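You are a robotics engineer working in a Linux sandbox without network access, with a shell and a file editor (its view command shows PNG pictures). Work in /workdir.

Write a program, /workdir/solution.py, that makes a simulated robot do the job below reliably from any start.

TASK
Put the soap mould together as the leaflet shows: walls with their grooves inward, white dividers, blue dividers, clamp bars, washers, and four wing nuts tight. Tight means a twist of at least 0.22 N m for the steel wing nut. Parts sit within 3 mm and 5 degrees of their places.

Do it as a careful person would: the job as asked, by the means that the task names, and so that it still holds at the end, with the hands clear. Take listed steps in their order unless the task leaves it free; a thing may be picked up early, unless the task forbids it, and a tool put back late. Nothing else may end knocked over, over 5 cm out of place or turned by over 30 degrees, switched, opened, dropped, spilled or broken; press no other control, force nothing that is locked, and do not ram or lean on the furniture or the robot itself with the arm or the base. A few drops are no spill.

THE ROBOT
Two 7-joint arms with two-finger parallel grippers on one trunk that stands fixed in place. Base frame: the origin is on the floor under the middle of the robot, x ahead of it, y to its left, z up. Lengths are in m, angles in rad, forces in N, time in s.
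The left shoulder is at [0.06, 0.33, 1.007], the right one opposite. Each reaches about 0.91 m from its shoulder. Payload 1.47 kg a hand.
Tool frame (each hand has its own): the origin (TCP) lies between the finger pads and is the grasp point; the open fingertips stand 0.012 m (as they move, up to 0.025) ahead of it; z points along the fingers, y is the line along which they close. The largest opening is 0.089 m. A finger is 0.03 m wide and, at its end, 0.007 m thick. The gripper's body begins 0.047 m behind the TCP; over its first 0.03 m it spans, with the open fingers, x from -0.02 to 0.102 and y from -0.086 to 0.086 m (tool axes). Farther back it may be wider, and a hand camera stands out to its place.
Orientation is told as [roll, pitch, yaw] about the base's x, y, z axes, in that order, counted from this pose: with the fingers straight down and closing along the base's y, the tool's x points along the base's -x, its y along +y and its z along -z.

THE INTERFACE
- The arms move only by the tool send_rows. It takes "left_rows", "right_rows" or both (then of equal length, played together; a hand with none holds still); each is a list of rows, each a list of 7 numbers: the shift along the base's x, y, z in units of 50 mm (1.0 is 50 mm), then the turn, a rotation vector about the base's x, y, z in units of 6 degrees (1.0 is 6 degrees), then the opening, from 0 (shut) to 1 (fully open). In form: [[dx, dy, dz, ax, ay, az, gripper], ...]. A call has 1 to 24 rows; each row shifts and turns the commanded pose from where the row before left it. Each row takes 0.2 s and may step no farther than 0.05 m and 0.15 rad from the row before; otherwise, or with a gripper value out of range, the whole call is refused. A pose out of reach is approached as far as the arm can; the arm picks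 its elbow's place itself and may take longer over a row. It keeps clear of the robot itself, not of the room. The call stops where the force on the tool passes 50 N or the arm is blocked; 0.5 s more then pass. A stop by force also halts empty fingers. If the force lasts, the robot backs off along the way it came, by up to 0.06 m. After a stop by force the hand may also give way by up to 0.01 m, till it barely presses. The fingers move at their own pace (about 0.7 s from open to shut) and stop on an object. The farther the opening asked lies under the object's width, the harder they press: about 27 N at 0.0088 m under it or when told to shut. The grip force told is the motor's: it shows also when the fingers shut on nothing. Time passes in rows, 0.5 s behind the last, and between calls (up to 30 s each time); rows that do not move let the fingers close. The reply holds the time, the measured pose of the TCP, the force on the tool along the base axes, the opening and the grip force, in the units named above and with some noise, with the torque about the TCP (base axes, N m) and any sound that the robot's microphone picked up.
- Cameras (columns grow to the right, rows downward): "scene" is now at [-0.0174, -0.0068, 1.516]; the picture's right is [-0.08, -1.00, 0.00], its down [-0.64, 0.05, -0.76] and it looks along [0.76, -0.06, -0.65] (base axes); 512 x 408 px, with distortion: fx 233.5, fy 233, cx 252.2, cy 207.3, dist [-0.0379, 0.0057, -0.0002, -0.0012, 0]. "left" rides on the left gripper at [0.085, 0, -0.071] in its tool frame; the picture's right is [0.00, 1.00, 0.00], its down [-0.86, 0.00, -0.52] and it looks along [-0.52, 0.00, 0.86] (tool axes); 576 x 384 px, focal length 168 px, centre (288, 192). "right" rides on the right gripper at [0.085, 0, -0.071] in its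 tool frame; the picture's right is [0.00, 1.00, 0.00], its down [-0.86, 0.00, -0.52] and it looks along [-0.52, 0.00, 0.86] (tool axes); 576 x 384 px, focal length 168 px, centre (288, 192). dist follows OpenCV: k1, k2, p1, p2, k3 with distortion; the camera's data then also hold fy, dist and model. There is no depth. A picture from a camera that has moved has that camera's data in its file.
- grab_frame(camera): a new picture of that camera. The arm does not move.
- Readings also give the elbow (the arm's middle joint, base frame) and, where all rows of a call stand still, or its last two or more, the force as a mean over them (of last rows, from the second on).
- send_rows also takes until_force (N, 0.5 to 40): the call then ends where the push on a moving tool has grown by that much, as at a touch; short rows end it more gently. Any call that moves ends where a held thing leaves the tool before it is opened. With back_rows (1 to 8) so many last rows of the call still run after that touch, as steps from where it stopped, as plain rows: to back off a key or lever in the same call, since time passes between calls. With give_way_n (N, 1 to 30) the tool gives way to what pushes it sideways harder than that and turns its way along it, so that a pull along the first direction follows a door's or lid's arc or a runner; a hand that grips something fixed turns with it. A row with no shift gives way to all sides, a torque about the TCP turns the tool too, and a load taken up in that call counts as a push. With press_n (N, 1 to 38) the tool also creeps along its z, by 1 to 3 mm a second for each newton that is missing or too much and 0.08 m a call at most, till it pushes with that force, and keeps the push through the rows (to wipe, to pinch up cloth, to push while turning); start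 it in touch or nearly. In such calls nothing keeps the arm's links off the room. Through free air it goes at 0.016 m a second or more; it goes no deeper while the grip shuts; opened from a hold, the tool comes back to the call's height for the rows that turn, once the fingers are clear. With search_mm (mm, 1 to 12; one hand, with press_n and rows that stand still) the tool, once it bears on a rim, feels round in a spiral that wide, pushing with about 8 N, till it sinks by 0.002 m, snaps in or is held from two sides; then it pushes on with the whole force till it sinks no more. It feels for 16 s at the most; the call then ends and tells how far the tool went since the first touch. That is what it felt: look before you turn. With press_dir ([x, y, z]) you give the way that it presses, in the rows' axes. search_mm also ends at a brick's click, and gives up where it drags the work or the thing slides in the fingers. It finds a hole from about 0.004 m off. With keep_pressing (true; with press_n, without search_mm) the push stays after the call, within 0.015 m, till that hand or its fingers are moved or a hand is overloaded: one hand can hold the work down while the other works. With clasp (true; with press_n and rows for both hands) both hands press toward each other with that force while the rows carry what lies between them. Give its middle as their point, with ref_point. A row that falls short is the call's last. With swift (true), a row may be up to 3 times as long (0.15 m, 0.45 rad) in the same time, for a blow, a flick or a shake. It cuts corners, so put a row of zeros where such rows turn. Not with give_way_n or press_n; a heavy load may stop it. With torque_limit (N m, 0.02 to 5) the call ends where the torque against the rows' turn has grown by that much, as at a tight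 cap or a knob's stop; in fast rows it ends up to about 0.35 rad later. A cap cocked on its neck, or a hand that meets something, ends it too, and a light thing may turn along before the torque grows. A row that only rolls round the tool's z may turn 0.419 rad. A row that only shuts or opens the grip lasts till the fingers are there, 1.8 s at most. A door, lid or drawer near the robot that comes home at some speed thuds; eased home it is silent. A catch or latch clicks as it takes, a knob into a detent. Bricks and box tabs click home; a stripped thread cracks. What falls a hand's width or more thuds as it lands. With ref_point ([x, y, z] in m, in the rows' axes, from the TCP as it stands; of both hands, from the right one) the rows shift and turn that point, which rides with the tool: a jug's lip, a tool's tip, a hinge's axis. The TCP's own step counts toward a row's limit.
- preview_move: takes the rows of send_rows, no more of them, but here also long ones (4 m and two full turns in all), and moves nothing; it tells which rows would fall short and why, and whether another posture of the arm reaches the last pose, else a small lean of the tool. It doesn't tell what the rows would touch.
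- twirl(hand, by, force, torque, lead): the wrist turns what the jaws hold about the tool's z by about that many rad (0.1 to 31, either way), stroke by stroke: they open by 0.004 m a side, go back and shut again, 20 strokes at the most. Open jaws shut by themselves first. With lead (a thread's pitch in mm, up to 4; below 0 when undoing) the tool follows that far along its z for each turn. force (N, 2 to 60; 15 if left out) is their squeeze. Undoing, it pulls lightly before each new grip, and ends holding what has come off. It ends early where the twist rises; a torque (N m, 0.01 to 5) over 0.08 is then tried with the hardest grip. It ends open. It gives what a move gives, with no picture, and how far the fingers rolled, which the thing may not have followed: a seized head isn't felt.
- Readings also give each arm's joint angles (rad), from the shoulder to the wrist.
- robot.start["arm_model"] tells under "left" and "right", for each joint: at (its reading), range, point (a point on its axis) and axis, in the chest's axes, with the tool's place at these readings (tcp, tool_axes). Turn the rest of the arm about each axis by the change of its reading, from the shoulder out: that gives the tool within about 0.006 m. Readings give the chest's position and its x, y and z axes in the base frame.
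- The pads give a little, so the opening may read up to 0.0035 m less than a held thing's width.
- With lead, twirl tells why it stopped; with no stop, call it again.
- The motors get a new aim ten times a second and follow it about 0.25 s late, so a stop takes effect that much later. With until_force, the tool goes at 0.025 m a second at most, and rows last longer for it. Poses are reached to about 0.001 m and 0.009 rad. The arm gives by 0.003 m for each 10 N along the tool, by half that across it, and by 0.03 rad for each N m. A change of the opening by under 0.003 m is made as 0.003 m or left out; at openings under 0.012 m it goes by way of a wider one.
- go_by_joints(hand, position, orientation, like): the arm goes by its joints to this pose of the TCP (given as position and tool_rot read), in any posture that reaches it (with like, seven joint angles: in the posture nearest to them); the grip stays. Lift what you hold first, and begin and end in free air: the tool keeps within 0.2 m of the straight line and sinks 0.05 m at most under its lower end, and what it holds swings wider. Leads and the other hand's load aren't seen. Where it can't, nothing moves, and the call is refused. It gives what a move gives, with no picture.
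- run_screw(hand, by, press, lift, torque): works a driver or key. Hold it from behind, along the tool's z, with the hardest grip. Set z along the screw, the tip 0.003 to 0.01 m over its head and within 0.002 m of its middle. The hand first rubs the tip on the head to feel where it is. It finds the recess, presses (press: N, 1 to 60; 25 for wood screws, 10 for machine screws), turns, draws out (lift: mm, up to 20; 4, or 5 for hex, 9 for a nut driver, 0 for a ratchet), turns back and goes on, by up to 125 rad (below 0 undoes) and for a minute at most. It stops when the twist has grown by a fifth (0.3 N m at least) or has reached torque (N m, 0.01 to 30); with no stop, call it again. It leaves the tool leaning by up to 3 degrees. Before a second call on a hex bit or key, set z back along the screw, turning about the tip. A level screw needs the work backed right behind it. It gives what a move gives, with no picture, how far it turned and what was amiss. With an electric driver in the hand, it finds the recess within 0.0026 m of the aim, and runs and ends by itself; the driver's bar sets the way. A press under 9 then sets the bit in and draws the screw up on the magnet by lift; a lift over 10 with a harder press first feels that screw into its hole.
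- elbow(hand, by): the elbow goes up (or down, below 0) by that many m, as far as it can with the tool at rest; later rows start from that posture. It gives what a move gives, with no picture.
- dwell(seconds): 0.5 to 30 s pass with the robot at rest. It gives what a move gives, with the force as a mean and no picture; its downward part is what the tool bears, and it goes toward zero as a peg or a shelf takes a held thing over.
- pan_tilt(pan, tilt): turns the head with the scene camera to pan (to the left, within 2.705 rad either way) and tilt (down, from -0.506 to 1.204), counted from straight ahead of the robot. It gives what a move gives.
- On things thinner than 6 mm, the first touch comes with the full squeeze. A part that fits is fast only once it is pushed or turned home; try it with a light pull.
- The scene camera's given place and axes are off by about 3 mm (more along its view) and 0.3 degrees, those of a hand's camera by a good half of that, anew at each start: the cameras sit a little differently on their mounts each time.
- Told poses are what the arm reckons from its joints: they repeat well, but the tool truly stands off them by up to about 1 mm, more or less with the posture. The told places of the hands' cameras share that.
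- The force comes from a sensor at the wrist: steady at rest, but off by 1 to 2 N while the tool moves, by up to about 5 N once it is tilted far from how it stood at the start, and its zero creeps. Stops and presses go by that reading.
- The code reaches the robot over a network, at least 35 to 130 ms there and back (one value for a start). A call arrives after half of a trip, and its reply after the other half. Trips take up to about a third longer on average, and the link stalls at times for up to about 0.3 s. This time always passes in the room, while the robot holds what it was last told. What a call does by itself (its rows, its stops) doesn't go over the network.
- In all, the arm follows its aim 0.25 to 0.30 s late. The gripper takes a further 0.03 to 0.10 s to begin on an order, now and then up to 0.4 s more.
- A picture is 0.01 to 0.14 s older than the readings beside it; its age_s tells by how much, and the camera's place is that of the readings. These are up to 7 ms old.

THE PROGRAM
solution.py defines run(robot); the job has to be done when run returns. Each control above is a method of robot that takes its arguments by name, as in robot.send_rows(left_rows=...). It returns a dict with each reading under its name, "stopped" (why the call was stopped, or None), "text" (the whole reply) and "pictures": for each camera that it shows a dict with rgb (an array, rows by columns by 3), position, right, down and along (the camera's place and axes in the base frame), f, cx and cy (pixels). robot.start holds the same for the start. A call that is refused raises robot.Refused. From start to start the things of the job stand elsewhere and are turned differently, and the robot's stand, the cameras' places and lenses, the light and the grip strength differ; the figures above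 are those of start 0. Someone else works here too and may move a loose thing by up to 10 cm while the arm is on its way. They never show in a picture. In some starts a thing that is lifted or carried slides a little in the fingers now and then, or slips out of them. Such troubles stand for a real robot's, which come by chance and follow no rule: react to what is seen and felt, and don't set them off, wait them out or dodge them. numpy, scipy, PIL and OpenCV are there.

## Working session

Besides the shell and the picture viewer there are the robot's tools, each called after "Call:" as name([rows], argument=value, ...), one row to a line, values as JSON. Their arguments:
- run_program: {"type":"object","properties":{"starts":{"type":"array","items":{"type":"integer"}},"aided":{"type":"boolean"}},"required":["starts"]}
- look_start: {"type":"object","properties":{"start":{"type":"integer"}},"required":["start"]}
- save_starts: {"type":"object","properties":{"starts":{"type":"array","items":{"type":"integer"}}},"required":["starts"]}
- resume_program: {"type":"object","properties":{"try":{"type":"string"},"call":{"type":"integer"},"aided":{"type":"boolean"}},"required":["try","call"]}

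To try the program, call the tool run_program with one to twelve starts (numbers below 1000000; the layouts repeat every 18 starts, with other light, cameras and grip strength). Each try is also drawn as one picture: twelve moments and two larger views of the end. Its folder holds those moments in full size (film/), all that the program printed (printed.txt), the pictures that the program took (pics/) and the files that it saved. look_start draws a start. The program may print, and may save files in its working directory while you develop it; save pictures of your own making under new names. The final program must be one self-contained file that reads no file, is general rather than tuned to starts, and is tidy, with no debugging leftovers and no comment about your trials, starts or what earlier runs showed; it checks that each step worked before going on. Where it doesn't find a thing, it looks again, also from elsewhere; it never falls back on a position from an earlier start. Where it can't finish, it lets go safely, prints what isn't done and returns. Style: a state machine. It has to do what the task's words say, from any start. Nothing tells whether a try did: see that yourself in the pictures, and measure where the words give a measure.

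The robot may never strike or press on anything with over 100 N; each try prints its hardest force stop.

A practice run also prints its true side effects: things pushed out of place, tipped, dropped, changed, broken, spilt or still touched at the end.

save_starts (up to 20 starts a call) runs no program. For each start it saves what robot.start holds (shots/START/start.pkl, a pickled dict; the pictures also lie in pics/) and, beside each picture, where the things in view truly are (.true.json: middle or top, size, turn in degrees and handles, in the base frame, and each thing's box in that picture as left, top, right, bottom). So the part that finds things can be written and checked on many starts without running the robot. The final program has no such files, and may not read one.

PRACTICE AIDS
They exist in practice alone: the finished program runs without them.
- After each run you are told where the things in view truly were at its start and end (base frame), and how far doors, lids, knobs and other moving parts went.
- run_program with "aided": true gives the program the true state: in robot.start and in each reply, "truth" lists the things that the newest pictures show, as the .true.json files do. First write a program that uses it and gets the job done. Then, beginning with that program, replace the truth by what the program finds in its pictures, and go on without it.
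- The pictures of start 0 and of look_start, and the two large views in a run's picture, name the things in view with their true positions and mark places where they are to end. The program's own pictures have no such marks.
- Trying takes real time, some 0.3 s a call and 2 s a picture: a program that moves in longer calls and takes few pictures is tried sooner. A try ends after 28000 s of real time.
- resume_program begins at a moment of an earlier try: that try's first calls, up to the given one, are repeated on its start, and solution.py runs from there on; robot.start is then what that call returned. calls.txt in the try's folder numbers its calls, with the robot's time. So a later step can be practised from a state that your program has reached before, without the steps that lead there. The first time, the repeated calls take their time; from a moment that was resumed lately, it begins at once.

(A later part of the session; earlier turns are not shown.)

```bash
cd /workdir && cat src/30_shapes.py src/40_view.py
```

```text
# --------------------------------------------------------------------------- the parts' shapes

TABLE = 0.74
BOARD_TOP = TABLE + 8 * MM      # the rack's floor and the boards that carry washers and nuts
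BASE_HEIGHT, STUD_HEIGHT = 19.6 * MM, 99 * MM
STUDS = [(118, 80), (-118, 80), (118, -80), (-118, -80)]


def rectangle(length, width, middle=0.0, notches=(), depth=0.0):
    """Corners, anticlockwise; notches (place, width) are cut into the +y side."""
    left, right, side = middle - length / 2, middle + length / 2, width / 2
    corners = [(left, -side), (right, -side), (right, side)]
    for place, gap in sorted(notches, reverse=True):
        corners += [(place + gap / 2, side), (place + gap / 2, side - depth),
                    (place - gap / 2, side - depth), (place - gap / 2, side)]
    return corners + [(left, side)]


def outline(corners, z, tone=0):
    """Points on the rim of a level face, as rows (x, y, z, outward x, outward y, tone), in mm."""
    rows = []
    for start, end in zip(np.array(corners, float), np.roll(corners, -1, axis=0)):
        length = np.linalg.norm(end - start)
        along = (end - start) / length
        margin = min(2.5, 0.4 * length)
        for distance in np.linspace(margin, length - margin, int(np.clip(length / 5, 3, 24))):
            rows.append([*(start + along * distance), z, along[1], -along[0], tone])
    return rows


def circle(x, y, z, diameter, hole=False, tone=0, angles=range(0, 360, 20)):
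    side = -1 if hole else 1
    return [[x + c * diameter / 2, y + s * diameter / 2, z, side * c, side * s, tone]
            for c, s in ((np.cos(angle * DEG), np.sin(angle * DEG)) for angle in angles)]


class Shape:
    """A kind of part: its size, the rims of its upper faces and the boxes that it fills."""

    def __init__(self, name, size, rims, colours, boxes=None):
        self.name, self.size, self.colours = name, np.array(size) * MM, colours
        self.small = size[0] < 50
        rims = np.array(rims, float)
        self.points = rims[:, :3] * MM
        self.outward = np.pad(rims[:, 3:5], ((0, 0), (0, 1)))
        self.tones = rims[:, 5].astype(int)
        self.boxes = np.array(boxes or [((0, 0, size[2] / 2), size)], float) * MM


BASE = Shape("base", (296, 208, 18.6), outline(rectangle(296, 208), 18.6) + outline(rectangle(187.7, 139.4), 19, tone=1),
             ("wood", "white"), [((0, 0, 9.3), (296, 208, 18.6))] + [((x, y, 58.5), (8, 8, 81)) for x, y in STUDS])
LINER = Shape("liner and studs", (187.7, 139.4, 19), outline(rectangle(187.7, 139.4), 19), ("white",),
              [((0, 0, 9.6), (187.7, 139.4, 19.2))] + [((x, y, 59), (8.4, 8.4, 81)) for x, y in STUDS])
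LONG_WALL = Shape("long wall", (268, 20, 45),
                  outline(rectangle(268, 20.2, 0, [(100, 15.2), (48, 7.3), (0, 7.3), (-48, 7.3), (-100, 15.2)], 5), 45)
                  + circle(118, 0, 45, 10.4, hole=True) + circle(-118, 0, 45, 10.4, hole=True), ("wood",))
SHORT_WALL = Shape("short wall", (148, 12, 45), outline(rectangle(146.2, 12.3, 0, [(24, 7.2), (-24, 7.2)], 4), 45), ("wood",))
WHITE_DIVIDER = Shape("white divider", (194, 4, 55),
                      [row for length, middle in ((46.2, -74.3), (41.8, -24), (41.8, 24), (46.2, 74.3))
                       for row in outline(rectangle(length, 4.3, middle), 55)], ("white",))
BLUE_DIVIDER = Shape("blue divider", (148, 4, 55), outline(rectangle(148.2, 4.3), 55), ("blue",))
BAR = Shape("clamp bar", (196, 32, 14.5), outline(rectangle(196, 32), 14.5)
            + circle(80, 0, 14.5, 10.5, hole=True) + circle(-80, 0, 14.5, 10.5, hole=True), ("wood",))
WASHER = Shape("washer", (22, 22, 9), [row for z in (0, 9) for row in circle(0, 0, z, 21.3, angles=range(0, 360, 10))], ("black",))
NUT = Shape("wing nut", (40, 16, 22), circle(0, 0, 10.6, 16.2, angles=[a + b for a in (0, 180) for b in range(30, 151, 10)])
            + circle(0, 0, 10.6, 7.4, hole=True), ("white",),
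            [((0, 0, 5.3), (14, 14, 10.6)), ((15, 0, 13), (8, 1.5, 16)), ((-15, 0, 13), (8, 1.5, 16))])
BOARD = Shape("board", (110, 100, 8), outline(rectangle(110, 100), 8), ("wood",))
RACK = Shape("rack", (120, 196, 8), outline(rectangle(120, 196), 8), ("wood",),
             [((0, 0, 4), (120, 196, 8))] + [((x, y, 14), (15, 18, 12)) for x in (-50, 50) for y in range(-80, 81, 40)])
RACK_SLOT = Shape("rack slot", (124, 44, 12), outline(rectangle(124, 44), 0), ("wood",))  #DEV
DIVIDERS = WHITE_DIVIDER, BLUE_DIVIDER
HOLDERS = {BOARD: 2, RACK: 1}
WING_CRESTS = np.array([(end * x, 0, z) for x, z in ((10, 16), (12, 19), (14, 21), (16, 22), (18, 21)) for end in (1, -1)]) * MM


# --------------------------------------------------------------------------- pictures

# One finger's outline in the hand camera, (pixels from the middle column, row), for four openings.
FINGER_OUTLINES = {
    0.000: [(0, 209), (10, 209), (23, 229), (37, 268), (78, 306), (142, 323), (160, 384), (0, 384), (0, 290), (0, 235)],
    0.040: [(33, 209), (44, 209), (57, 229), (84, 268), (130, 304), (188, 330), (228, 384), (38, 384), (34, 290), (28, 235)],
    0.062: [(48, 213), (61, 213), (73, 230), (102, 268), (150, 302), (195, 333), (252, 384), (75, 384), (55, 296), (44, 240)],
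    0.089: [(75, 221), (87, 221), (97, 232), (124, 268), (170, 300), (218, 335), (262, 384), (110, 384), (88, 312), (66, 251)]}
HAND_OUTLINE = [(0, 316), (115, 316), (170, 340), (225, 384), (0, 384)]


def hand_mask(opening, shape, margin=5):
    outlines = np.array(list(FINGER_OUTLINES.values()), float)
    finger = np.apply_along_axis(lambda values: np.interp(opening, list(FINGER_OUTLINES), values), 0, outlines)
    mask = np.zeros(shape, np.uint8)
    for corners, side in itertools.product((finger, np.array(HAND_OUTLINE)), (1, -1)):
        cv2.fillPoly(mask, [np.int32(corners * (side, 1) + (shape[1] / 2, 0))], 1)
    return cv2.dilate(mask, np.ones((2 * margin + 1,) * 2, np.uint8)) > 0


def white_point(picture):
    """The camera's brightness and colour cast, as the hand's white shell shows them."""
    return np.median(picture["rgb"][345:380, 230:350], axis=(0, 1)) / 165


class View:
    """A picture of a hand camera, with the camera's place."""

    def __init__(self, picture, opening, side, correction, white):
        self.side, self.white = side, np.float32(white)
        self.image = cv2.GaussianBlur(np.asarray(picture["rgb"], np.float32), (0, 0), 0.5)
        axes = np.array([picture["right"], picture["down"], picture["along"]]).T
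        self.told = frame(picture["position"], Rotation.from_matrix(axes).as_matrix())
        self.pose = self.told @ correction
        self.focal, self.centre = picture["f"], np.array([picture["cx"], picture["cy"]]) - 0.5
        self.clear = np.float32(~hand_mask(opening, self.image.shape[:2]))
        self.clear[:2], self.clear[-2:], self.clear[:, :2], self.clear[:, -2:] = 0, 0, 0, 0

    def project(self, points):
        local = apply(inverse(self.pose), points)
        return local[..., :2] / np.maximum(local[..., 2:], 1e-4) * self.focal + self.centre

    def sample(self, pixels, image=None):
        """The image's values at a table of pixels."""
        pixels = np.clip(pixels, -9, 9999).astype(np.float32)
        return cv2.remap(self.image if image is None else image, pixels[..., 0], pixels[..., 1], cv2.INTER_LINEAR)

    def likeness(self, pixels, colour):
        """How well pixels of this picture agree with a colour's name, from 0 to 1."""
        balanced = np.minimum(pixels / self.white, 255 / self.white.max()) + 4
        red, green, blue = np.moveaxis(balanced, -1, 0)
        most = balanced.max(axis=-1)

        def ramp(value, none, full):
            return np.clip((value - none) / (full - none), 0, 1)

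        if colour == "wood":
            return ramp(red / green, 0.93, 0.98) * ramp(red / blue, 1.15, 1.33) * ramp(most, 20, 40)
        if colour == "green":
            return ramp(green / red, 1.09, 1.17) * ramp(green / blue, 0.83, 0.91)
        if colour == "blue":
            return ramp(blue / red, 1.55, 1.9) * ramp(blue / green, 1.2, 1.38)
        if colour == "black":
            return ramp(green, 130, 95)
        return ramp(red / blue, 1.42, 1.22) * ramp(red / blue, 0.64, 0.73) * ramp(green / red, 1.27, 1.17) * ramp(most, 32, 68)

    def sees(self, points, solids):
        """Which points lie neither behind the hand nor behind one of the (shape, pose) solids."""
        seen = self.sample(self.project(points)[None], self.clear)[0] > 0.99
        for shape, pose in solids:
            into = inverse(pose)
            ends = apply(into, points)
            rays = apply(into, self.pose[:3, 3]) - ends
            rays /= np.linalg.norm(rays, axis=1, keepdims=True)
            rays[np.abs(rays) < 1e-9] = 1e-9
            for middle, size in shape.boxes:
                reach = size / 2 + (1.0 * MM, 1.0 * MM, 0.0)
                near, far = (middle - reach - ends) / rays, (middle + reach - ends) / rays
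                enter, leave = np.minimum(near, far).max(axis=1), np.maximum(near, far).min(axis=1)
                seen &= (leave < enter) | (leave < 2 * MM)
        return seen


# --------------------------------------------------------------------------- fitting a shape to edges

PROFILE_STEP = 0.25
GOOD_FIT = 0.5
RESTING = np.array([4 * MM, 4 * MM, 0, 0, 0, 3 * DEG])      # how far a pose may be off, in the part's own axes


def nudge(change):
    return frame(change[:3], turn(change[3:]))


class Rim:
    """A shape's visible rim points in one view, and the edge strength across the rim at each."""

    def __init__(self, view, shape, pose, solids, reach):
        if shape is WASHER:     # so dark that only its silhouette shows: the top's far half and the foot's near half
            facing = np.sum(shape.outward * (apply(inverse(pose), view.pose[:3, 3]) - shape.points), axis=1) > 0
            shown = facing == (shape.points[:, 2] == 0)
        else:
            shown, solids = True, [*solids, (shape, pose)]
        self.index = np.flatnonzero(shown & view.sees(apply(pose, shape.points), solids))
        points, outward = shape.points[self.index], shape.outward[self.index]
        self.offsets = np.arange(-reach, reach + 0.01, PROFILE_STEP)
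        self.strength, self.slope, self.hue = np.zeros((0, len(self.offsets))), np.zeros((0, 6)), np.zeros(0)
        if not len(points):
            return

        def moved(by):
            return (view.project(apply(pose, points + 1e-5 * by)) - self.pixels) / 1e-5

        self.pixels = view.project(apply(pose, points))
        normal = moved(np.cross(UP, outward))[:, ::-1] * (1, -1)
        normal *= np.sign(np.sum(normal * moved(outward), axis=1, keepdims=True)) / np.linalg.norm(normal, axis=1, keepdims=True)
        gradient = np.stack([np.sum(normal * moved(axis), axis=1) for axis in np.eye(3)], axis=1)
        self.normal, self.slope = normal, np.hstack([gradient, np.cross(points, gradient)])

        def colours(offsets):
            return view.sample(self.pixels[:, None] + offsets[None, :, None] * normal[:, None])

        own = view.sample(view.project(apply(pose, points - 2 * MM * outward))[None])[0]
        self.hue = np.zeros(len(own))
        for tone in np.unique(shape.tones[self.index]):
            group = shape.tones[self.index] == tone
            self.hue[group] = view.likeness(own[group], shape.colours[tone])
            own[group] = 0 if shape is WASHER else np.median(own[group], axis=0)
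        inner = np.linalg.norm(colours(self.offsets - 1.5) - own[:, None], axis=2)
        outer = np.linalg.norm(colours(self.offsets + 1.5) - own[:, None], axis=2)
        self.contrast = np.linalg.norm(colours(self.offsets + 0.6) - colours(self.offsets - 0.6), axis=2)
        leaves_face = np.clip(0.5 + (outer - inner) / (outer + inner + 10), 0, 1)
        self.strength = leaves_face * self.contrast / (self.contrast + 15)

    def edges(self, spread):
        """Each point's offset to its likeliest edge, in pixels, and how sure that edge is."""
        if not len(self.strength):
            return np.zeros(0), np.zeros(0)
        before, here, after = self.contrast[:, :-2], self.contrast[:, 1:-1], self.contrast[:, 2:]
        merit = ((here >= before) & (here > after)) * self.strength[:, 1:-1]
        best = np.argmax(merit * np.exp(-0.5 * (self.offsets[1:-1] / spread) ** 2), axis=1)
        pick = (np.arange(len(best)), best)
        bend = np.minimum(before[pick] + after[pick] - 2 * here[pick], -1e-6)
        fraction = np.clip(0.5 * (before[pick] - after[pick]) / bend, -0.5, 0.5)
        return self.offsets[best + 1] + fraction * PROFILE_STEP, merit[pick]


def best_shift(rims, slack):
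    """Search the level shifts and turns within the slack for the one that meets most edges."""
    slope, strength = np.vstack([rim.slope for rim in rims]), np.vstack([rim.strength for rim in rims])
    steps = np.linspace(-1, 1, 11)
    trials = np.array([(x, y, 0, 0, 0, yaw) for x in steps for y in steps for yaw in steps])
    scores = -0.01 * np.sum(trials ** 2, axis=1)
    strength = np.pad(ndimage.gaussian_filter1d(strength, 2, axis=1), ((0, 0), (1, 1)))
    for direction in (slope[:, 0] ** 2 > slope[:, 1] ** 2, slope[:, 0] ** 2 <= slope[:, 1] ** 2):
        columns = np.rint((trials * slack) @ slope[direction].T / PROFILE_STEP).astype(int) + strength.shape[1] // 2
        found = strength[np.flatnonzero(direction), np.clip(columns, 0, strength.shape[1] - 1)]
        scores += found.sum(axis=1) / (direction.sum() + 0.1 * len(slope) + 1)
    return trials[np.argmax(scores)] * slack


class Fit:
    """A shape's pose as its rims show it. quality: the share of the visible rim that lies on edges."""

    def __init__(self, views, shape, pose, solids=(), slack=RESTING, search=True):
        def look(reach):
            return [Rim(view, shape, pose, solids, reach) for view in views]

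        guess, free = pose, slack > 0
        if search:
            pose = pose @ nudge(best_shift(look(10), slack))
        for spread in (2.0, 1.2, 0.8, 0.6, 0.6):
            self.rims = look(4)
            offsets, sureness = np.hstack([rim.edges(spread) for rim in self.rims])
            slope = np.vstack([rim.slope for rim in self.rims])[:, free]
            weights = sureness / (1 + (offsets / spread) ** 2) ** 2
            drift = np.r_[apply(inverse(guess), pose[:3, 3]), guess[:3, :3].T @ rotation_between(guess, pose)]
            information = slope.T @ (weights[:, None] * slope) + np.diag(slack[free] ** -2)
            change = np.zeros(6)
            change[free] = np.linalg.solve(information, slope.T @ (weights * offsets) - drift[free] / slack[free] ** 2)
            pose = pose @ nudge(change)
        on_edge = (np.abs(offsets) < 0.9) & (sureness > 0.25) & (np.hstack([rim.hue for rim in self.rims]) > 0.3)
        index = np.hstack([rim.index for rim in self.rims])
        endwise = np.abs(shape.outward[index, 0]) > 0.7
        self.pose, self.count = pose, len(offsets)
        groups = [index >= 0] if shape.small else [endwise, ~endwise]
        self.shares = [on_edge[group].sum() / (group.sum() + 1) for group in groups]
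        self.cover = len(np.unique(index)) / min(len(shape.points), 300)
        self.merit = np.mean(self.shares) * min(1.0, 0.5 + self.cover)
        self.good = self.merit > GOOD_FIT
        self.doubt = np.zeros(6)
        self.doubt[free] = np.sqrt(np.diag(np.linalg.inv(information)))
```

```bash
cd /workdir && cat src/50_find.py src/55_fallen.py
```

```text
# --------------------------------------------------------------------------- finding parts

def level_grid(low, high, z, cell):
    xs, ys = np.arange(low[0], high[0], cell), np.arange(low[1], high[1], cell)
    return np.stack([*np.meshgrid(xs, ys), np.full((len(ys), len(xs)), z)], axis=-1)


def level_maps(views, grid, colours):
    """The views laid over one level: the edges (as doubled angles) and the likeness to each colour."""
    edges, likenesses, total = 0.0, 0.0, 0.0
    for view in views:
        pixels = view.project(grid)
        image = view.sample(pixels)
        weight = cv2.erode(view.sample(pixels, view.clear), np.ones((3, 3))) / np.sum((grid - view.pose[:3, 3]) ** 2, axis=-1)
        tensor = np.sum((cv2.Sobel(image, -1, 1, 0) + 1j * cv2.Sobel(image, -1, 0, 1)) ** 2, axis=-1)
        edges = edges + weight * tensor / (np.abs(tensor) + 90 ** 2)
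        likenesses = likenesses + weight * np.array([view.likeness(image, colour) for colour in colours])
        total = total + weight
    return edges / (total + 1), likenesses / (total + 1)


def stamp_mean(image, offsets, weights):
    """At each cell, the weighted mean of the image at the given offsets from it."""
    cells = np.rint(offsets[:, :2]).astype(int)
    half = np.abs(cells).max(axis=0)
    kernel = np.zeros(2 * half[::-1] + 1, np.float32)
    np.add.at(kernel, (cells[:, 1] + half[1], cells[:, 0] + half[0]), weights / len(cells))
    return cv2.filter2D(np.float32(image), -1, kernel, borderType=cv2.BORDER_CONSTANT)


def candidates(views, shape, z, low, high, count):
    """The likeliest poses of a shape that stands at height z with its middle between two corners."""
    reach = np.hypot(*shape.size[:2]) / 2
    cell = (2.5 if shape.size[0] * shape.size[1] > 0.005 else 1.5) * MM
    grid = level_grid(np.subtract(low, reach), np.add(high, reach), z + np.median(shape.points[:, 2]), cell)
    edges, likenesses = level_maps(views, grid, shape.colours)
    edges = ndimage.gaussian_filter(edges, 0.7)
    best, best_yaw = np.zeros(grid.shape[:2]), np.zeros(grid.shape[:2])
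    for yaw in np.arange(0, np.pi, 2.3 * cell / reach if reach > 0.03 else np.pi / 3):
        points, outward = shape.points @ turn(UP * yaw).T, shape.outward @ turn(UP * yaw).T
        doubled = (outward[:, 0] + 1j * outward[:, 1]) ** 2
        score = stamp_mean(edges.real, points / cell, doubled.real) + stamp_mean(edges.imag, points / cell, doubled.imag)
        for tone, image in enumerate(likenesses):
            inside = (points - 2 * MM * outward)[shape.tones == tone]
            score *= stamp_mean(image, inside / cell, np.ones(len(inside)))
        best_yaw[score > best] = yaw
        best = np.maximum(best, score)
    best *= np.all((grid[..., :2] >= low) & (grid[..., :2] <= high), axis=-1)
    peaks = np.argwhere((best == ndimage.maximum_filter(best, 9)) & (best > 0.04))
    peaks = sorted(map(tuple, peaks), key=lambda peak: -best[peak])[:count]
    return [flat(*grid[peak][:2], z, best_yaw[peak]) for peak in peaks]


def along_wings(views, pose):
    """A nut's pose, turned so that its x lies along the bright crests of the wings."""
    yaws = np.arange(-90, 90, 4) * DEG
    crests = np.array([apply(pose @ flat(0, 0, 0, yaw), WING_CRESTS) for yaw in yaws])
    shine = 0.0
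    for view in views:
        pixels = view.project(crests)
        colours = view.sample(pixels)
        shine = shine + (view.likeness(colours, "white") * colours.min(axis=-1) * view.sample(pixels, view.clear)).sum(axis=1)
    return pose @ flat(0, 0, 0, yaws[np.argmax(ndimage.gaussian_filter1d(shine, 1.5, mode="wrap"))])


def corners(shape, pose, margin=0.0):
    return apply(pose, [(x, y, 0) for x, y in rectangle(*(shape.size[:2] + 2 * margin))])[:, :2]


def gap(first, second):
    """The distance between two convex outlines across the side that parts them best; below 0 if they overlap."""
    sides = np.vstack([np.roll(outline, -1, axis=0) - outline for outline in (first, second)])
    normals = sides[:, ::-1] * (1, -1) / np.linalg.norm(sides, axis=1, keepdims=True)
    one, other = first @ normals.T, second @ normals.T
    return np.max(np.maximum(one.min(axis=0) - other.max(axis=0), other.min(axis=0) - one.max(axis=0)))


def find(views, shape, guesses, count, solids):
    """The best fits, up to count, of parts of this shape that stand free of the known solids."""
    fits = []
    for pose in guesses:
        ways = [along_wings(views, pose) if shape is NUT else pose]
        if shape in (LONG_WALL, SHORT_WALL):
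            ways.append(pose @ flat(0, 0, 0, np.pi))
        fits += [Fit(views, shape, way, solids) for way in ways]
    found, overlap = [], min(3 * MM, shape.size[1] - 6 * MM)
    for fit in sorted(fits, key=lambda fit: -fit.merit):
        taken = [(shape, other.pose) for other in found] + [
            (other, pose) for other, pose in solids if 2 * MM - other.size[2] < pose[2, 3] - fit.pose[2, 3] < shape.size[2] - 2 * MM]
        if fit.merit > (0.35 if shape in HOLDERS else GOOD_FIT) and all(gap(corners(shape, fit.pose), corners(*solid)) > -overlap for solid in taken):
            found.append(fit)
    return found[:count]


def green_map(views, low, high, cell):
    """Where the bare table shows in at least one view."""
    grid = level_grid(low, high, TABLE, cell)
    green = [view.likeness(view.sample(pixels), "green") * view.sample(pixels, view.clear)
             for view in views for pixels in [view.project(grid)]]
    return grid, np.max(green, axis=0) > 0.5


def calibrate(views, base):
    """The error in a camera's told place, from views of the base with the hand turned every way."""
    slack = np.array([0.01, 0.01, 1e-6, 1e-6, 1e-6, 0.05, 0.003, 0.003, 0.003, 0.004, 0.004, 0.004])
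    error = np.zeros(6)
    for spread in (5, 4, 3, 2, 1.2, 0.8, 0.6, 0.6):
        information, pull, hits = np.diag(slack ** -2), np.r_[np.zeros(6), -error / slack[6:] ** 2], []
        for view in views:
            view.pose = view.told @ nudge(error)
            rim = Rim(view, BASE, base, [], max(4, 2 * spread))
            offsets, sureness = rim.edges(spread)
            seen_from = inverse(base) @ view.pose
            axes, place = seen_from[:3, :3], seen_from[:3, 3]
            transfer = np.block([[axes, np.cross(place, axes.T).T], [np.zeros((3, 3)), axes]])
            slope, weights = np.hstack([rim.slope, -rim.slope @ transfer]), sureness / (1 + (offsets / spread) ** 2) ** 2
            information += slope.T @ (weights[:, None] * slope)
            pull += slope.T @ (weights * offsets)
            hits += list((np.abs(offsets) < 0.7) & (sureness > 0.25))
        change = np.linalg.solve(information, pull)
        base, error = base @ nudge(change[:6]), error + change[6:]
    return nudge(error), np.mean(hits)


# --------------------------------------------------------------------------- finding a part that has fallen

BEFORE_LEAFLET = (0.435, -0.74), (0.87, 0.64)
# The slots and grooves that tell a part's sides apart: their places, their lower and upper ends, and the faces that show them.
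MARKS = {WHITE_DIVIDER: ((-48, 0, 48), (30, 54), (1, -1)), BLUE_DIVIDER: ((-24, 24), (1, 25), (1, -1)),
         LONG_WALL: ((-100, -48, 0, 48, 100), (3, 42), (1,)), SHORT_WALL: ((-24, 24), (3, 42), (1,)), BAR: ((), (0, 0), ())}


def rolled(angle):
    return frame((0, 0, 0), turn((angle, 0, 0)))


def middle(shape):
    return flat(0, 0, shape.size[2] / 2)


def box_corners(centre, size):
    return centre + size / 2 * np.array(list(itertools.product((1, -1), repeat=3)))


def box_faces(size, step):
    """Points all over a box about the origin, with their normals, each as long as its point's share of the area."""
    points, normals = [], []
    for axis, side in itertools.product(range(3), (1, -1)):
        counts = np.where(np.arange(3) == axis, 1, np.ceil(size / step)).astype(int)
        face = (np.argwhere(np.ones(counts)) + 0.5) / counts - 0.5
        face[:, axis] = side / 2
        points += list(face * size)
        normals += [side * np.eye(3)[axis] * size.prod() / size[axis] / len(face)] * len(face)
    return np.array(points), np.array(normals)


def sketch(shape):
    """Points on a part's edges and marks, about its middle, as (point, direction, one face's normal, the other's)."""
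    axes, lines = np.eye(3), []
    for along, one, other in itertools.product(range(3), (1, -1), (1, -1)):
        first, second = one * axes[along - 1], other * axes[along - 2]
        count = 10 if along == 0 else round(shape.size[along] / 0.011)
        lines += [(shape.size * (first / 2 + second / 2 + share * axes[along]), axes[along], first, second)
                  for share in np.linspace(-0.4, 0.4, count)]
    places, ends, faces = MARKS[shape]
    for x, z, side in itertools.product(places, np.linspace(*ends, 4), faces):
        lines.append(((x * MM, side * shape.size[1] / 2, z * MM - shape.size[2] / 2), UP, side * axes[1], side * axes[1]))
    return np.array(lines).transpose(1, 0, 2)


class Clues:
    """What one view tells of a lost part: its colour where nothing known explains it (+1), other colours (-1), and new edges."""

    def __init__(self, view, colour, solids):
        self.view, eye = view, view.pose[:3, 3]
        rays = np.dstack([(np.indices(view.clear.shape)[::-1].transpose(1, 2, 0) - view.centre) / view.focal, np.ones(view.clear.shape)])
        rays = rays @ view.pose[:3, :3].T / np.linalg.norm(rays, axis=-1, keepdims=True)
        self.depth = np.float32((eye[2] - TABLE) / np.maximum(-rays[..., 2], 1e-3))
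        ground = eye[:2] + rays[..., :2] * self.depth[..., None]
        known = np.all((ground > BEFORE_LEAFLET[0]) & (ground < BEFORE_LEAFLET[1]), axis=-1)
        alike, faces = np.uint8(~known), np.float32(known)
        boxes = [(shape, pose, *box) for shape, pose in solids for box in shape.boxes]
        for number, (shape, pose, centre, size) in enumerate(boxes, 1):
            tips = np.int32(np.clip(view.project(apply(pose, box_corners(centre, size))), 0, 999))
            region = np.s_[tips[:, 1].min():tips[:, 1].max() + 2, tips[:, 0].min():tips[:, 0].max() + 2]
            local = rays[region] @ pose[:3, :3] + 1e-9
            planes = (centre - np.sign(local) * size / 2 - apply(inverse(pose), eye)) / local
            enter = planes.max(axis=-1)
            hit = (enter > 0) & (enter < np.minimum(self.depth[region], (planes + size / np.abs(local)).min(axis=-1)))
            self.depth[region][hit], alike[region][hit] = enter[hit], shape.colours[0] == colour
            faces[region][hit] = 3 * number + planes[hit].argmax(axis=-1)
        like, lit = view.likeness(view.image, colour), np.clip(view.image.max(axis=-1) / 25 - 1, 0, 1)
        self.colour = np.float32(view.clear * (like * (1 - cv2.dilate(alike, np.ones((5, 5)))) - (1 - like) * lit))
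        image = cv2.GaussianBlur(view.image, (0, 0), 0.7)
        tensor = np.sum((cv2.Sobel(image, -1, 1, 0) + 1j * cv2.Sobel(image, -1, 0, 1)) ** 2, axis=-1)
        tensor *= view.clear * np.where(cv2.morphologyEx(faces, cv2.MORPH_GRADIENT, np.ones((4, 4))), 0.3, 1) / (np.abs(tensor) + 150 ** 2)
        self.edges = np.float32(np.dstack([tensor.real, tensor.imag]))

    def find(self, points):
        """Where points lie in the picture, and whether nothing known hides them."""
        pixels = self.view.project(points)
        return pixels, np.linalg.norm(points - self.view.pose[:3, 3], axis=-1) < self.view.sample(pixels, self.depth) + 4 * MM

    def support(self, poses, faces, lines):
        """For each pose of a part's middle, how much of its colour it covers and how well its lines meet edges."""
        view = self.view
        eye = np.einsum("nij,ni->nj", poses[:, :3, :3], view.pose[:3, 3] - poses[:, :3, 3])[:, None]
        points, normals = faces
        pixels, unhidden = self.find(apply(poses, points))
        spread = np.maximum(np.sum((eye - points) * normals, axis=-1), 0) / np.linalg.norm(eye - points, axis=-1) ** 3
        covered = np.sum(unhidden * spread * view.sample(pixels, self.colour), axis=1)
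        points, directions, one, other = lines
        pixels, unhidden = self.find(apply(poses, points))
        shown = np.maximum(np.sum((eye - points) * one, axis=-1), np.sum((eye - points) * other, axis=-1)) > 0
        run = (view.project(apply(poses, points + MM * directions)) - pixels) @ (1, 1j)
        met = -(view.sample(pixels, self.edges) @ (1, 1j) * np.conj(run) ** 2).real / (np.abs(run) ** 2 + 0.02)
        return covered, np.sum(unhidden * shown * met, axis=1) / shown.sum(axis=1)


def unexplained(clues, near):
    """Rough poses for the largest heaps of unexplained colour near a pose, with their x along the heap and that pose's way."""
    cell = 7 * MM
    grid = np.array([level_grid(*BEFORE_LEAFLET, z, cell) for z in np.arange(TABLE + 2 * MM, TABLE + 0.095, cell)])
    rows, votes, total = np.vstack(grid), 0.0, 0.0
    for clue in clues:
        pixels, unhidden = clue.find(rows)
        weight = unhidden * clue.view.sample(pixels, clue.view.clear) / np.sum((rows - clue.view.pose[:3, 3]) ** 2, axis=-1) ** 2
        votes, total = votes + weight * clue.view.sample(pixels, clue.colour), total + weight
    labels, count = ndimage.label((votes > 0.3 * total + 60).reshape(grid.shape[:3]), np.ones((3, 3, 3)))
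    heaps = [heap for label in range(1, count + 1) for heap in [grid[labels == label]] if len(heap) > 8]
    heaps.sort(key=lambda heap: np.linalg.norm(heap - near[:3, 3], axis=1).min() - 0.05 * np.log(len(heap)))
    poses = []
    for heap in heaps[:2]:
        spreads, (xs, ys) = np.linalg.eigh(np.cov(heap[:, :2].T))
        yaws = np.arctan2(ys[1], xs[1]) + np.arange(1 if spreads[1] > 0.03 ** 2 else 3) * np.pi / 3
        poses += [flat(*heap.mean(axis=0), heading(near) + wrap(yaw - heading(near), np.pi)) for yaw in yaws]
    return poses


def settle(clues, shape, solids, pose, spread):
    """Improve a pose of the part's middle by sampling around it ever more narrowly. Returns (score, pose)."""
    clues = sorted(clues, key=lambda clue: np.linalg.norm(clue.view.pose[:3, 3] - pose[:3, 3]))[:5]
    nearness = np.array([np.sum((clue.view.pose[:3, 3] - pose[:3, 3]) ** 2) ** -1 for clue in clues])
    faces, lines, tips = box_faces(shape.size, np.array([14, 5, 5]) * MM), sketch(shape), box_corners(0, shape.size)
    area, core = shape.size[0] * shape.size[1:].max(), box_faces(shape.size - 3 * MM, np.array([30, 12, 12]) * MM)[0]
    solids = within(solids, pose[:3, 3], shape.size[0] / 2)
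    scatter = np.diag(spread ** 2)
    for _ in range(18):
        changes = RANDOM.multivariate_normal(np.zeros(6), scatter, 150) * (np.arange(150) > 0)[:, None]
        poses = np.tile(np.eye(4), (len(changes), 1, 1))
        poses[:, :3, 3], poses[:, :3, :3] = changes[:, :3], turn(changes[:, 3:])
        poses = pose @ poses
        covered, met = np.transpose([clue.support(poses, faces, lines) for clue in clues], (1, 2, 0))
        sunk = np.maximum(TABLE - poses[:, 2, 3] - (poses[:, 2, :3] @ tips.T).min(axis=1), 0)
        clash = distances(apply(poses, core).reshape(-1, 3), solids).reshape(len(poses), -1) == 0
        scores = (covered.sum(axis=1) / area + met @ nearness) / nearness.sum() - 40 * sunk - 1.5 * clash.mean(axis=1)
        best = changes[np.argsort(-scores)[:18]]
        pose, scatter = pose @ nudge(best.mean(axis=0)), 0.25 * scatter + 0.75 * np.cov(best.T) + 0.5 * np.outer(*[best.mean(axis=0)] * 2)
    return scores[0], pose


def locate(clues, shape, solids, guesses, rolls):
    """The best score and pose of the middle of a part that may lie any way, from rough poses, each tried at several rolls."""
    spread = np.array([15 * MM, 7 * MM, 7 * MM, 18 * DEG, 6 * DEG, 6 * DEG])
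    tries = [settle(clues, shape, solids, guess @ rolled(roll), spread) for guess in guesses for roll in np.arange(rolls) * np.pi / rolls]
    note("   tries", [round(float(t[0]), 2) for t in tries])  #DEV
    _, pose = max(tries, key=lambda found: found[0])
    tries = [settle(clues, shape, solids, pose @ rolled(roll), spread / 5) for roll in (0, np.pi, 0, np.pi)]
    note("   ways", [round(float(t[0]), 2) for t in tries])  #DEV
    return max(tries, key=lambda found: found[0])


def lying(shape, centre, roll):
    """The pose of a part that rests on the table, rolled by a multiple of a right angle, under a pose of its middle."""
    height = np.abs(rolled(roll)[2, :3]) @ shape.size
    return flat(*centre[:2, 3], TABLE + height / 2, heading(centre)) @ rolled(roll) @ inverse(middle(shape))


def resting(shape, centre):
    """A part's pose from that of its middle; set right on the table where it nearly lies so."""
    if shape.colours == ("wood",) and centre[2, 2] < -0.5:       # walls and bars are the same either way up
        centre = centre @ frame((0, 0, 0), turn((0, np.pi, 0)))
    pose = centre @ inverse(middle(shape))
    level = lying(shape, centre, np.round(np.arctan2(centre[2, 1], centre[2, 2]) / (np.pi / 2)) * np.pi / 2)
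    tips = box_corners(middle(shape)[:3, 3], shape.size)
    return level if np.abs(apply(level, tips) - apply(pose, tips))[:, 2].max() < 3.5 * MM else pose
```

```bash
cd /workdir && cat src/60_plan.py
```

```text
# --------------------------------------------------------------------------- the leaflet

WALL_TOP = BASE_HEIGHT + LONG_WALL.size[2]
BAR_TOP = WALL_TOP + BAR.size[2]
WASHER_TOP = BAR_TOP + WASHER.size[2]
ANY_YAW = range(0, 360, 30)


class Part:
    def __init__(self, shape, pose):
        self.shape, self.pose = shape, pose


class Place:
    """Where a part belongs on the base. entry: the height from which it has to be guided in."""

    def __init__(self, name, shape, x, y, z, yaws, entry):
        self.name, self.shape, self.entry = name, shape, entry
        self.poses = [flat(x * MM, y * MM, z, yaw * DEG) for yaw in yaws]
        self.seat = None            # the pose on the base of the part that sits here
        self.hand = self.hold = None    # for a nut: the hand that turns it and that hand's last pose on the base
        self.turned, self.tightenings = 0.0, 0

    @property
    def done(self):
        """A nut is tightened once more when all four are on."""
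        return self.seat is not None and (self.shape is not NUT or self.tightenings > 1)


def leaflet():
    """The places in the leaflet's order. The base's x points to the right and its y away from the robot."""
    corners = ["far right", "far left", "near right", "near left"]
    return [
        Place("far long wall", LONG_WALL, 0, 80.3, BASE_HEIGHT, [180], STUD_HEIGHT),
        Place("near long wall", LONG_WALL, 0, -80.3, BASE_HEIGHT, [0], STUD_HEIGHT),
        Place("right short wall", SHORT_WALL, 100, 0, BASE_HEIGHT, [90], WALL_TOP),
        Place("left short wall", SHORT_WALL, -100, 0, BASE_HEIGHT, [-90], WALL_TOP),
        *[Place(f"{name} white divider", WHITE_DIVIDER, 0, y, BASE_HEIGHT, [0, 180], WALL_TOP)
          for name, y in (("far", 24), ("near", -24))],
        *[Place(f"{name} blue divider", BLUE_DIVIDER, x, 0, BASE_HEIGHT, [90, -90], BASE_HEIGHT + WHITE_DIVIDER.size[2])
          for name, x in (("middle", 0), ("left", -48), ("right", 48))],
        *[Place(f"{name} clamp bar", BAR, x, 0, WALL_TOP, [90, -90], STUD_HEIGHT) for name, x in (("left", -118), ("right", 118))],
        *[Place(f"{name} washer", WASHER, x, y, BAR_TOP, ANY_YAW, STUD_HEIGHT) for name, (x, y) in zip(corners, STUDS)],
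        *[Place(f"{name} wing nut", NUT, x, y, WASHER_TOP, ANY_YAW, STUD_HEIGHT) for name, (x, y) in zip(corners, STUDS)]]


# --------------------------------------------------------------------------- planning grasps

# The thickness between the pads, and how far at most the fingertips reach down from the part's top.
HOLDS = {shape: np.array(hold) * MM for shape, hold in (
    (LONG_WALL, (20, 33)), (SHORT_WALL, (12, 33)), (WHITE_DIVIDER, (4, 31)), (BLUE_DIVIDER, (4, 31)),
    (BAR, (32, 11.5)), (WASHER, (22, 7.3)), (NUT, (16, 20)))}
FINGER_ROOM = 13 * MM           # how much wider than the part the jaws open
LIFT = 0.062                    # straight up out of a rack or off a peg
FREE_AIR = TABLE + 0.125        # nothing on the work area reaches this high


def hand_points(opening):
    """Points on the fingers, the gripper's body and the camera, in the tool frame."""
    profile = ((0, 7), (7, 13), (20, 13), (33, 14), (43, 17), (55, 22), (60, 32), (61 + 100 * opening, 42), (62 + 200 * opening, 51))
    fingers = [(x, side * (opening / 2 / MM + y), fingertip(opening) / MM - back)
               for x in np.linspace(-15, 15, 5) for side in (1, -1) for back, thick in profile for y in (0, thick)]
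    body = [(x, y, -47) for x in np.linspace(-24, 40, 9) for y in np.linspace(-52, 52, 14)]
    body += [(x, y, z) for x in (-45, 0, 40) for y in (-52, 0, 52) for z in (-85, -120, -160)]
    camera = [(x, y, -66) for x in np.linspace(50, 107, 8) for y in np.linspace(-18, 18, 5)]
    return np.array(fingers + body + camera) * MM


def distances(points, solids):
    """Each point's distance to the nearest of the solids."""
    least = np.full(len(points), np.inf)
    for shape, pose in solids:
        outside = np.abs(apply(inverse(pose), points)[:, None] - shape.boxes[:, 0]) - shape.boxes[:, 1] / 2
        least = np.minimum(least, np.linalg.norm(np.maximum(outside, 0), axis=-1).min(axis=1))
    return least


def grip_pose(shape, offset, yaw, lean, shallower=0.0):
    """The tool's pose in a part's frame."""
    tip = (offset, 0, shape.size[2] - HOLDS[shape][1] + shallower + 15 * MM * abs(np.sin(lean)))
    return tool(tip, yaw, lean) @ frame((0, 0, -FINGERTIP))


def grips(shape):
    """The ways to hold a shape, as (awkwardness, pose of the tool in the part's frame)."""
    offsets = [0] if shape.small else [0, 6, -6, 15, -15, 25, -25, 35, -35, 48, -48]
    leans = [0] if shape is NUT else [0, 8, 16] if shape in (WASHER, BAR) else [0, 5, 10, 15, 20, 25, 30]
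    shallows = [0, 11] if HOLDS[shape][1] > 0.03 else [0, 4] if shape is NUT else [0]
    return [((4 if shape.small else 1) * (lean + shallower) + 0.6 * abs(offset),
             grip_pose(shape, offset * MM, yaw * DEG, lean * DEG, shallower * MM))
            for offset, lean, shallower, yaw in itertools.product(offsets, leans, shallows, ANY_YAW if shape is WASHER else (0, 180))]


def strain(hand, pose, lift):
    """What it costs a hand to stand at this pose and rise from it; infinite if it can't."""
    spare = min(hand.spare_reach(pose), hand.spare_reach(raised(pose, lift)))
    off_middle = abs(hand.wrist_angle(pose) - np.pi)
    if spare < SPARE_REACH or off_middle > 155 * DEG:
        return np.inf
    return max(0.0, 0.025 - spare) / MM * 0.5 + 2 * off_middle


class Plan:
    """A hand, its pose in the part's frame, the part's width between its pads, and where the part is to go."""

    def __init__(self, cost, hand, grip, width, target=None):
        self.cost, self.hand, self.grip, self.width, self.target = cost, hand, grip, width, target
        self.opening = width + FINGER_ROOM


def plan_move(hands, ways, part, targets, solids, lift=LIFT):
    """The easiest way to take a part (unless it has no pose, being in hand) and set it down at one of the targets, or None."""
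    options, width, starts = [], HOLDS[part.shape][0], [] if part.pose is None else [part.pose]
    for hand, (cost, grip) in itertools.product(hands, ways):
        cost += sum(strain(hand, pose @ grip, LIFT) for pose in starts)
        if cost < np.inf:
            options += [Plan(cost + strain(hand, target @ grip, lift), hand, grip, width, target) for target in targets]
    openings = {opening: hand_points(opening) for opening in width + np.array([1, 0.55]) * FINGER_ROOM}
    for plan in sorted((plan for plan in options if plan.cost < np.inf), key=lambda plan: plan.cost)[:700]:
        for plan.opening, points in openings.items():
            if all(distances(apply(pose @ plan.grip, points), solids).min() > 1.4 * MM for pose in [*starts, plan.target]):
                return plan
    return None


# --------------------------------------------------------------------------- planning the rescue of a fallen part

HANDS_APART = 0.055             # along a part that one hand gives to the other
RUN_IN = 0.04                   # the fingers come in along their own length from so far
# How much wider than the part the jaws open, the room left around the fingers, and how near the part's end they may hold it.
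ROOMY, CRAMPED = np.array([[(20, 3, 12), (13, 2.5, 12)], [(13, 1.5, 3), (7, 1, 3)]]) * MM


def within(solids, point, radius):
    return [(shape, pose) for shape, pose in solids if np.linalg.norm(pose[:2, 3] - point[:2]) < radius + np.linalg.norm(shape.size[:2]) / 2]


def plan_rescue(hand, part, solids, margins):
    """The best way to take a part that lies anyhow, over its top edge or else from one face, or None."""
    length, thickness, height = part.shape.size
    options = []
    for roll, width, reach in ((0, thickness, height), (np.pi / 2, height, thickness), (-np.pi / 2, height, thickness)):
        offsets = [offset for offset in np.arange(-0.13, 0.131, 0.01) if abs(offset) < length / 2 - margins[0, 2] and (not roll or abs(offset) > 0.025)]
        depths = np.unique(np.minimum(reach - 0.5 * MM, (0.006, 0.010, 0.016, 0.026)))
        for offset, depth, lean, yaw in itertools.product(offsets, depths, np.array([0, 15, 30]) * DEG, (0, np.pi)):
            grip = middle(part.shape) @ rolled(roll) @ tool((offset, 0, reach / 2 - depth + 15 * MM * np.sin(lean)), yaw, lean)
            grip = grip @ frame((0, 0, -fingertip(width)))
            pose = part.pose @ grip
            if pose[2, 2] < -np.cos(55 * DEG) and depth > 35 * MM * np.sin(lean):
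                cost = (np.arccos(min(1.0, -pose[2, 2])) + 0.5 * lean) / DEG + 2 * (depths[-1] - depth) / MM + 0.4 * abs(offset) / MM
                cost += 20 * bool(roll) + 3 * strain(hand, pose, 0.03) + RANDOM.uniform(0, 10)
                options.append(Plan(cost, hand, grip, width))
    options = sorted((plan for plan in options if plan.cost < np.inf), key=lambda plan: plan.cost)
    solids = within(solids, part.pose[:3, 3], length / 2 + 0.1)
    for (spare, room, _), plan in itertools.product(margins, options):
        plan.opening, pose = plan.width + spare, part.pose @ plan.grip
        points = hand_points(plan.opening)
        way = [pose @ frame((0, 0, -back)) for back in (0, RUN_IN / 2, RUN_IN)]
        if apply(pose, points)[:, 2].min() > TABLE and all(
                distances(apply(step, points), solids).min() > room for step in [*way, raised(way[-1], 0.025)]):
            return plan
    return None


def touches(shape, centre):
    """Poses for shut fingers that rest on a part, the likeliest to drag it first."""
    surface, normals = box_faces(shape.size, np.array([8, 2, 2]) * MM)
    surface, level = apply(centre, surface), normals @ centre[2, :3] > 0.5 * np.linalg.norm(normals, axis=1)
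    into = inverse(flat(*centre[:3, 3], heading(centre)))
    points, options = apply(into, surface), []
    span = points[level, 1].min(), points[level, 1].max()
    for along, across, aside in itertools.product((0, 0.15, -0.15, 0.3, -0.3), (0.5, 0.2, 0.8), (0, 5 * MM, -5 * MM)):
        spot = np.array([along * shape.size[0], np.interp(across, (0, 1), span) + aside])
        top = points[np.all(np.abs(points[:, :2] - spot) < (15 * MM, 7 * MM), axis=1), 2].max(initial=-1)
        for lean, yaw in itertools.product(np.array([0, 15, 30]) * DEG, np.array([0, 2, 1, 3]) * np.pi / 2):
            pose = inverse(into) @ tool((*spot, top + 15 * MM * np.sin(lean)), yaw, lean) @ frame((0, 0, -FINGERTIP))
            cost = top + 0.1 * abs(spot[0]) + 0.02 * abs(across - 0.5) + abs(aside) + 0.03 * (lean + abs(np.sin(yaw)))
            options += [(cost, pose)] * int(top > -1)
    return [pose for _, pose in sorted(options, key=lambda option: option[0])]


def plan_drag(hand, part, solids):
    """Where to set shut fingers on a part that can't be taken, and how far to drag it into the open: (pose, shift) or None."""
    shape, centre = part.shape, part.pose @ middle(part.shape)
    surface = box_faces(shape.size, np.array([10, 4, 4]) * MM)[0]
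    solids = within(solids, centre[:3, 3], shape.size[0] / 2 + 0.25)
    touching = np.sum(distances(apply(centre, surface), solids) < 0.5 * MM)
    poses, fingers = touches(shape, centre), hand_points(0.0)
    # Drawn lengthwise, a part keeps its attitude. Only a low one may be drawn sideways, and it then drops flat.
    level = lying(shape, centre, 0.0 if shape is BAR else np.copysign(np.pi / 2, centre[2, 1]))
    ways = [(way * np.array([1, 1, way[2] > 0]), part.pose) for way in (centre[:3, 0], -centre[:3, 0])]
    if level[2, :3] @ centre[2, :3] > 0.5:
        ways += [(turn(UP * (heading(centre) + bearing))[:, 0], level) for bearing in np.arange(16) * np.pi / 8]
    for distance in (0.035, 0.055, 0.08, 0.11, 0.15, 0.2):
        ends = [(distance * way, frame(distance * way) @ pose) for way, pose in ways]
        rooms = [distances(apply(end @ middle(shape), surface), solids).min() + 0.005 * RANDOM.uniform() for _, end in ends]
        for index in np.argsort(rooms)[::-1]:
            shift, end = ends[index]
            steps = shift * np.linspace(1, 0, 2 + int(distance / 0.006))[:, None]
            if ((index > 1 and rooms[index] < 6 * MM) or not np.all((end[:2, 3] > np.add(BEFORE_LEAFLET[0], 0.05)) & (end[:2, 3] < BEFORE_LEAFLET[1]))
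                    or any(np.sum(distances(apply(centre, surface) + step, solids) < 0.5 * MM) > 1.5 * touching + 4 for step in steps)
                    or not plan_rescue(hand, Part(shape, end), solids, ROOMY)):
                continue
            for pose in poses:
                if (all(strain(hand, frame(step) @ pose, 0.03) < np.inf for step in steps[[0, -1]])
                        and all(distances(apply(pose, fingers) + step, solids).min() > 2 * MM for step in steps[::2])):
                    return pose, shift
    return None


# --------------------------------------------------------------------------- planning the base's way

WORK = (0.523, -0.01)           # here the base stands firmly on the table, and both arms reach all its studs upright
TABLE_AREA = (0.44, -0.70), (0.93, 0.62)


def glide(stations, step):
    """Level poses from station to station, no corner of the base moving farther than a step."""
    poses = []
    for start, end in zip(stations, stations[1:]):
        shift, spin = end[:3, 3] - start[:3, 3], wrap(heading(end) - heading(start))
        count = int(np.ceil((np.linalg.norm(shift) + 0.18 * abs(spin)) / step))
        poses += [flat(*(start[:3, 3] + shift * part), heading(start) + spin * part) for part in np.arange(1, count + 1) / count]
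    return poses


def room_beside(stations, outlines):
    """For each outline, the least gap that the base leaves to it on this way, beyond what it has at the start."""
    way = [corners(BASE, pose) for pose in glide(stations, 0.02)]
    start = corners(BASE, stations[0])
    return np.array([min(gap(place, outline) for place in way) + max(0.0, 8 * MM - gap(start, outline)) for outline in outlines])


def plan_way(start, goals, fixed, movable):
    """Stations for the base that pass the fixed outlines well, and which of the movable ones are in the way."""
    best = None
    for goal in goals:
        between = [[flat(start[0, 3] + (goal[0, 3] - start[0, 3]) * part, y, TABLE, heading(goal))]
                   for part in (0.15, 0.45, 0.75) for y in (-0.04, -0.02, 0.0, 0.02)]
        for stations in ([start, *middle, goal] for middle in [[]] + between):
            room = room_beside(stations, fixed + movable)
            blocking = room[len(fixed):] < 8 * MM
            least = min([0.02, *room[:len(fixed)], *room[len(fixed):][~blocking]])
            merit = least - 0.008 * blocking.sum() - 0.4 * abs(goal[1, 3] - WORK[1]) - 0.001 * len(stations) - (least < 3 * MM)
            if best is None or merit > best[0]:
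                best = merit, stations, blocking, least
    return best[1:]


def parking_poses(views, shape, keep_off):
    """Poses on the bare table with room for a part and the fingers around it, the roomiest first."""
    cell = 5 * MM
    grid, bare = green_map(views, (0.42, -0.75), (0.90, 0.68), cell)
    for outline in keep_off:
        bare &= cv2.fillConvexPoly(np.ones(bare.shape, np.uint8), np.int32((outline - grid[0, 0, :2]) / cell), 0) > 0
    room = ndimage.distance_transform_edt(np.pad(bare, 1))[1:-1, 1:-1] * cell
    spots = []
    for yaw in np.arange(0, 180, 15) * DEG:
        spine = np.linspace(-0.5, 0.5, 15)[:, None] * shape.size[0] * np.array([np.sin(yaw), np.cos(yaw)]) / cell
        least = np.min([ndimage.shift(room, -offset, order=0) for offset in spine], axis=0) - shape.size[1] / 2
        spots += [(least[row, column], flat(*grid[row, column], yaw))
                  for row, column in np.argwhere(least > 0.015) if row % 4 == 0 and column % 4 == 0]
    return spots
```

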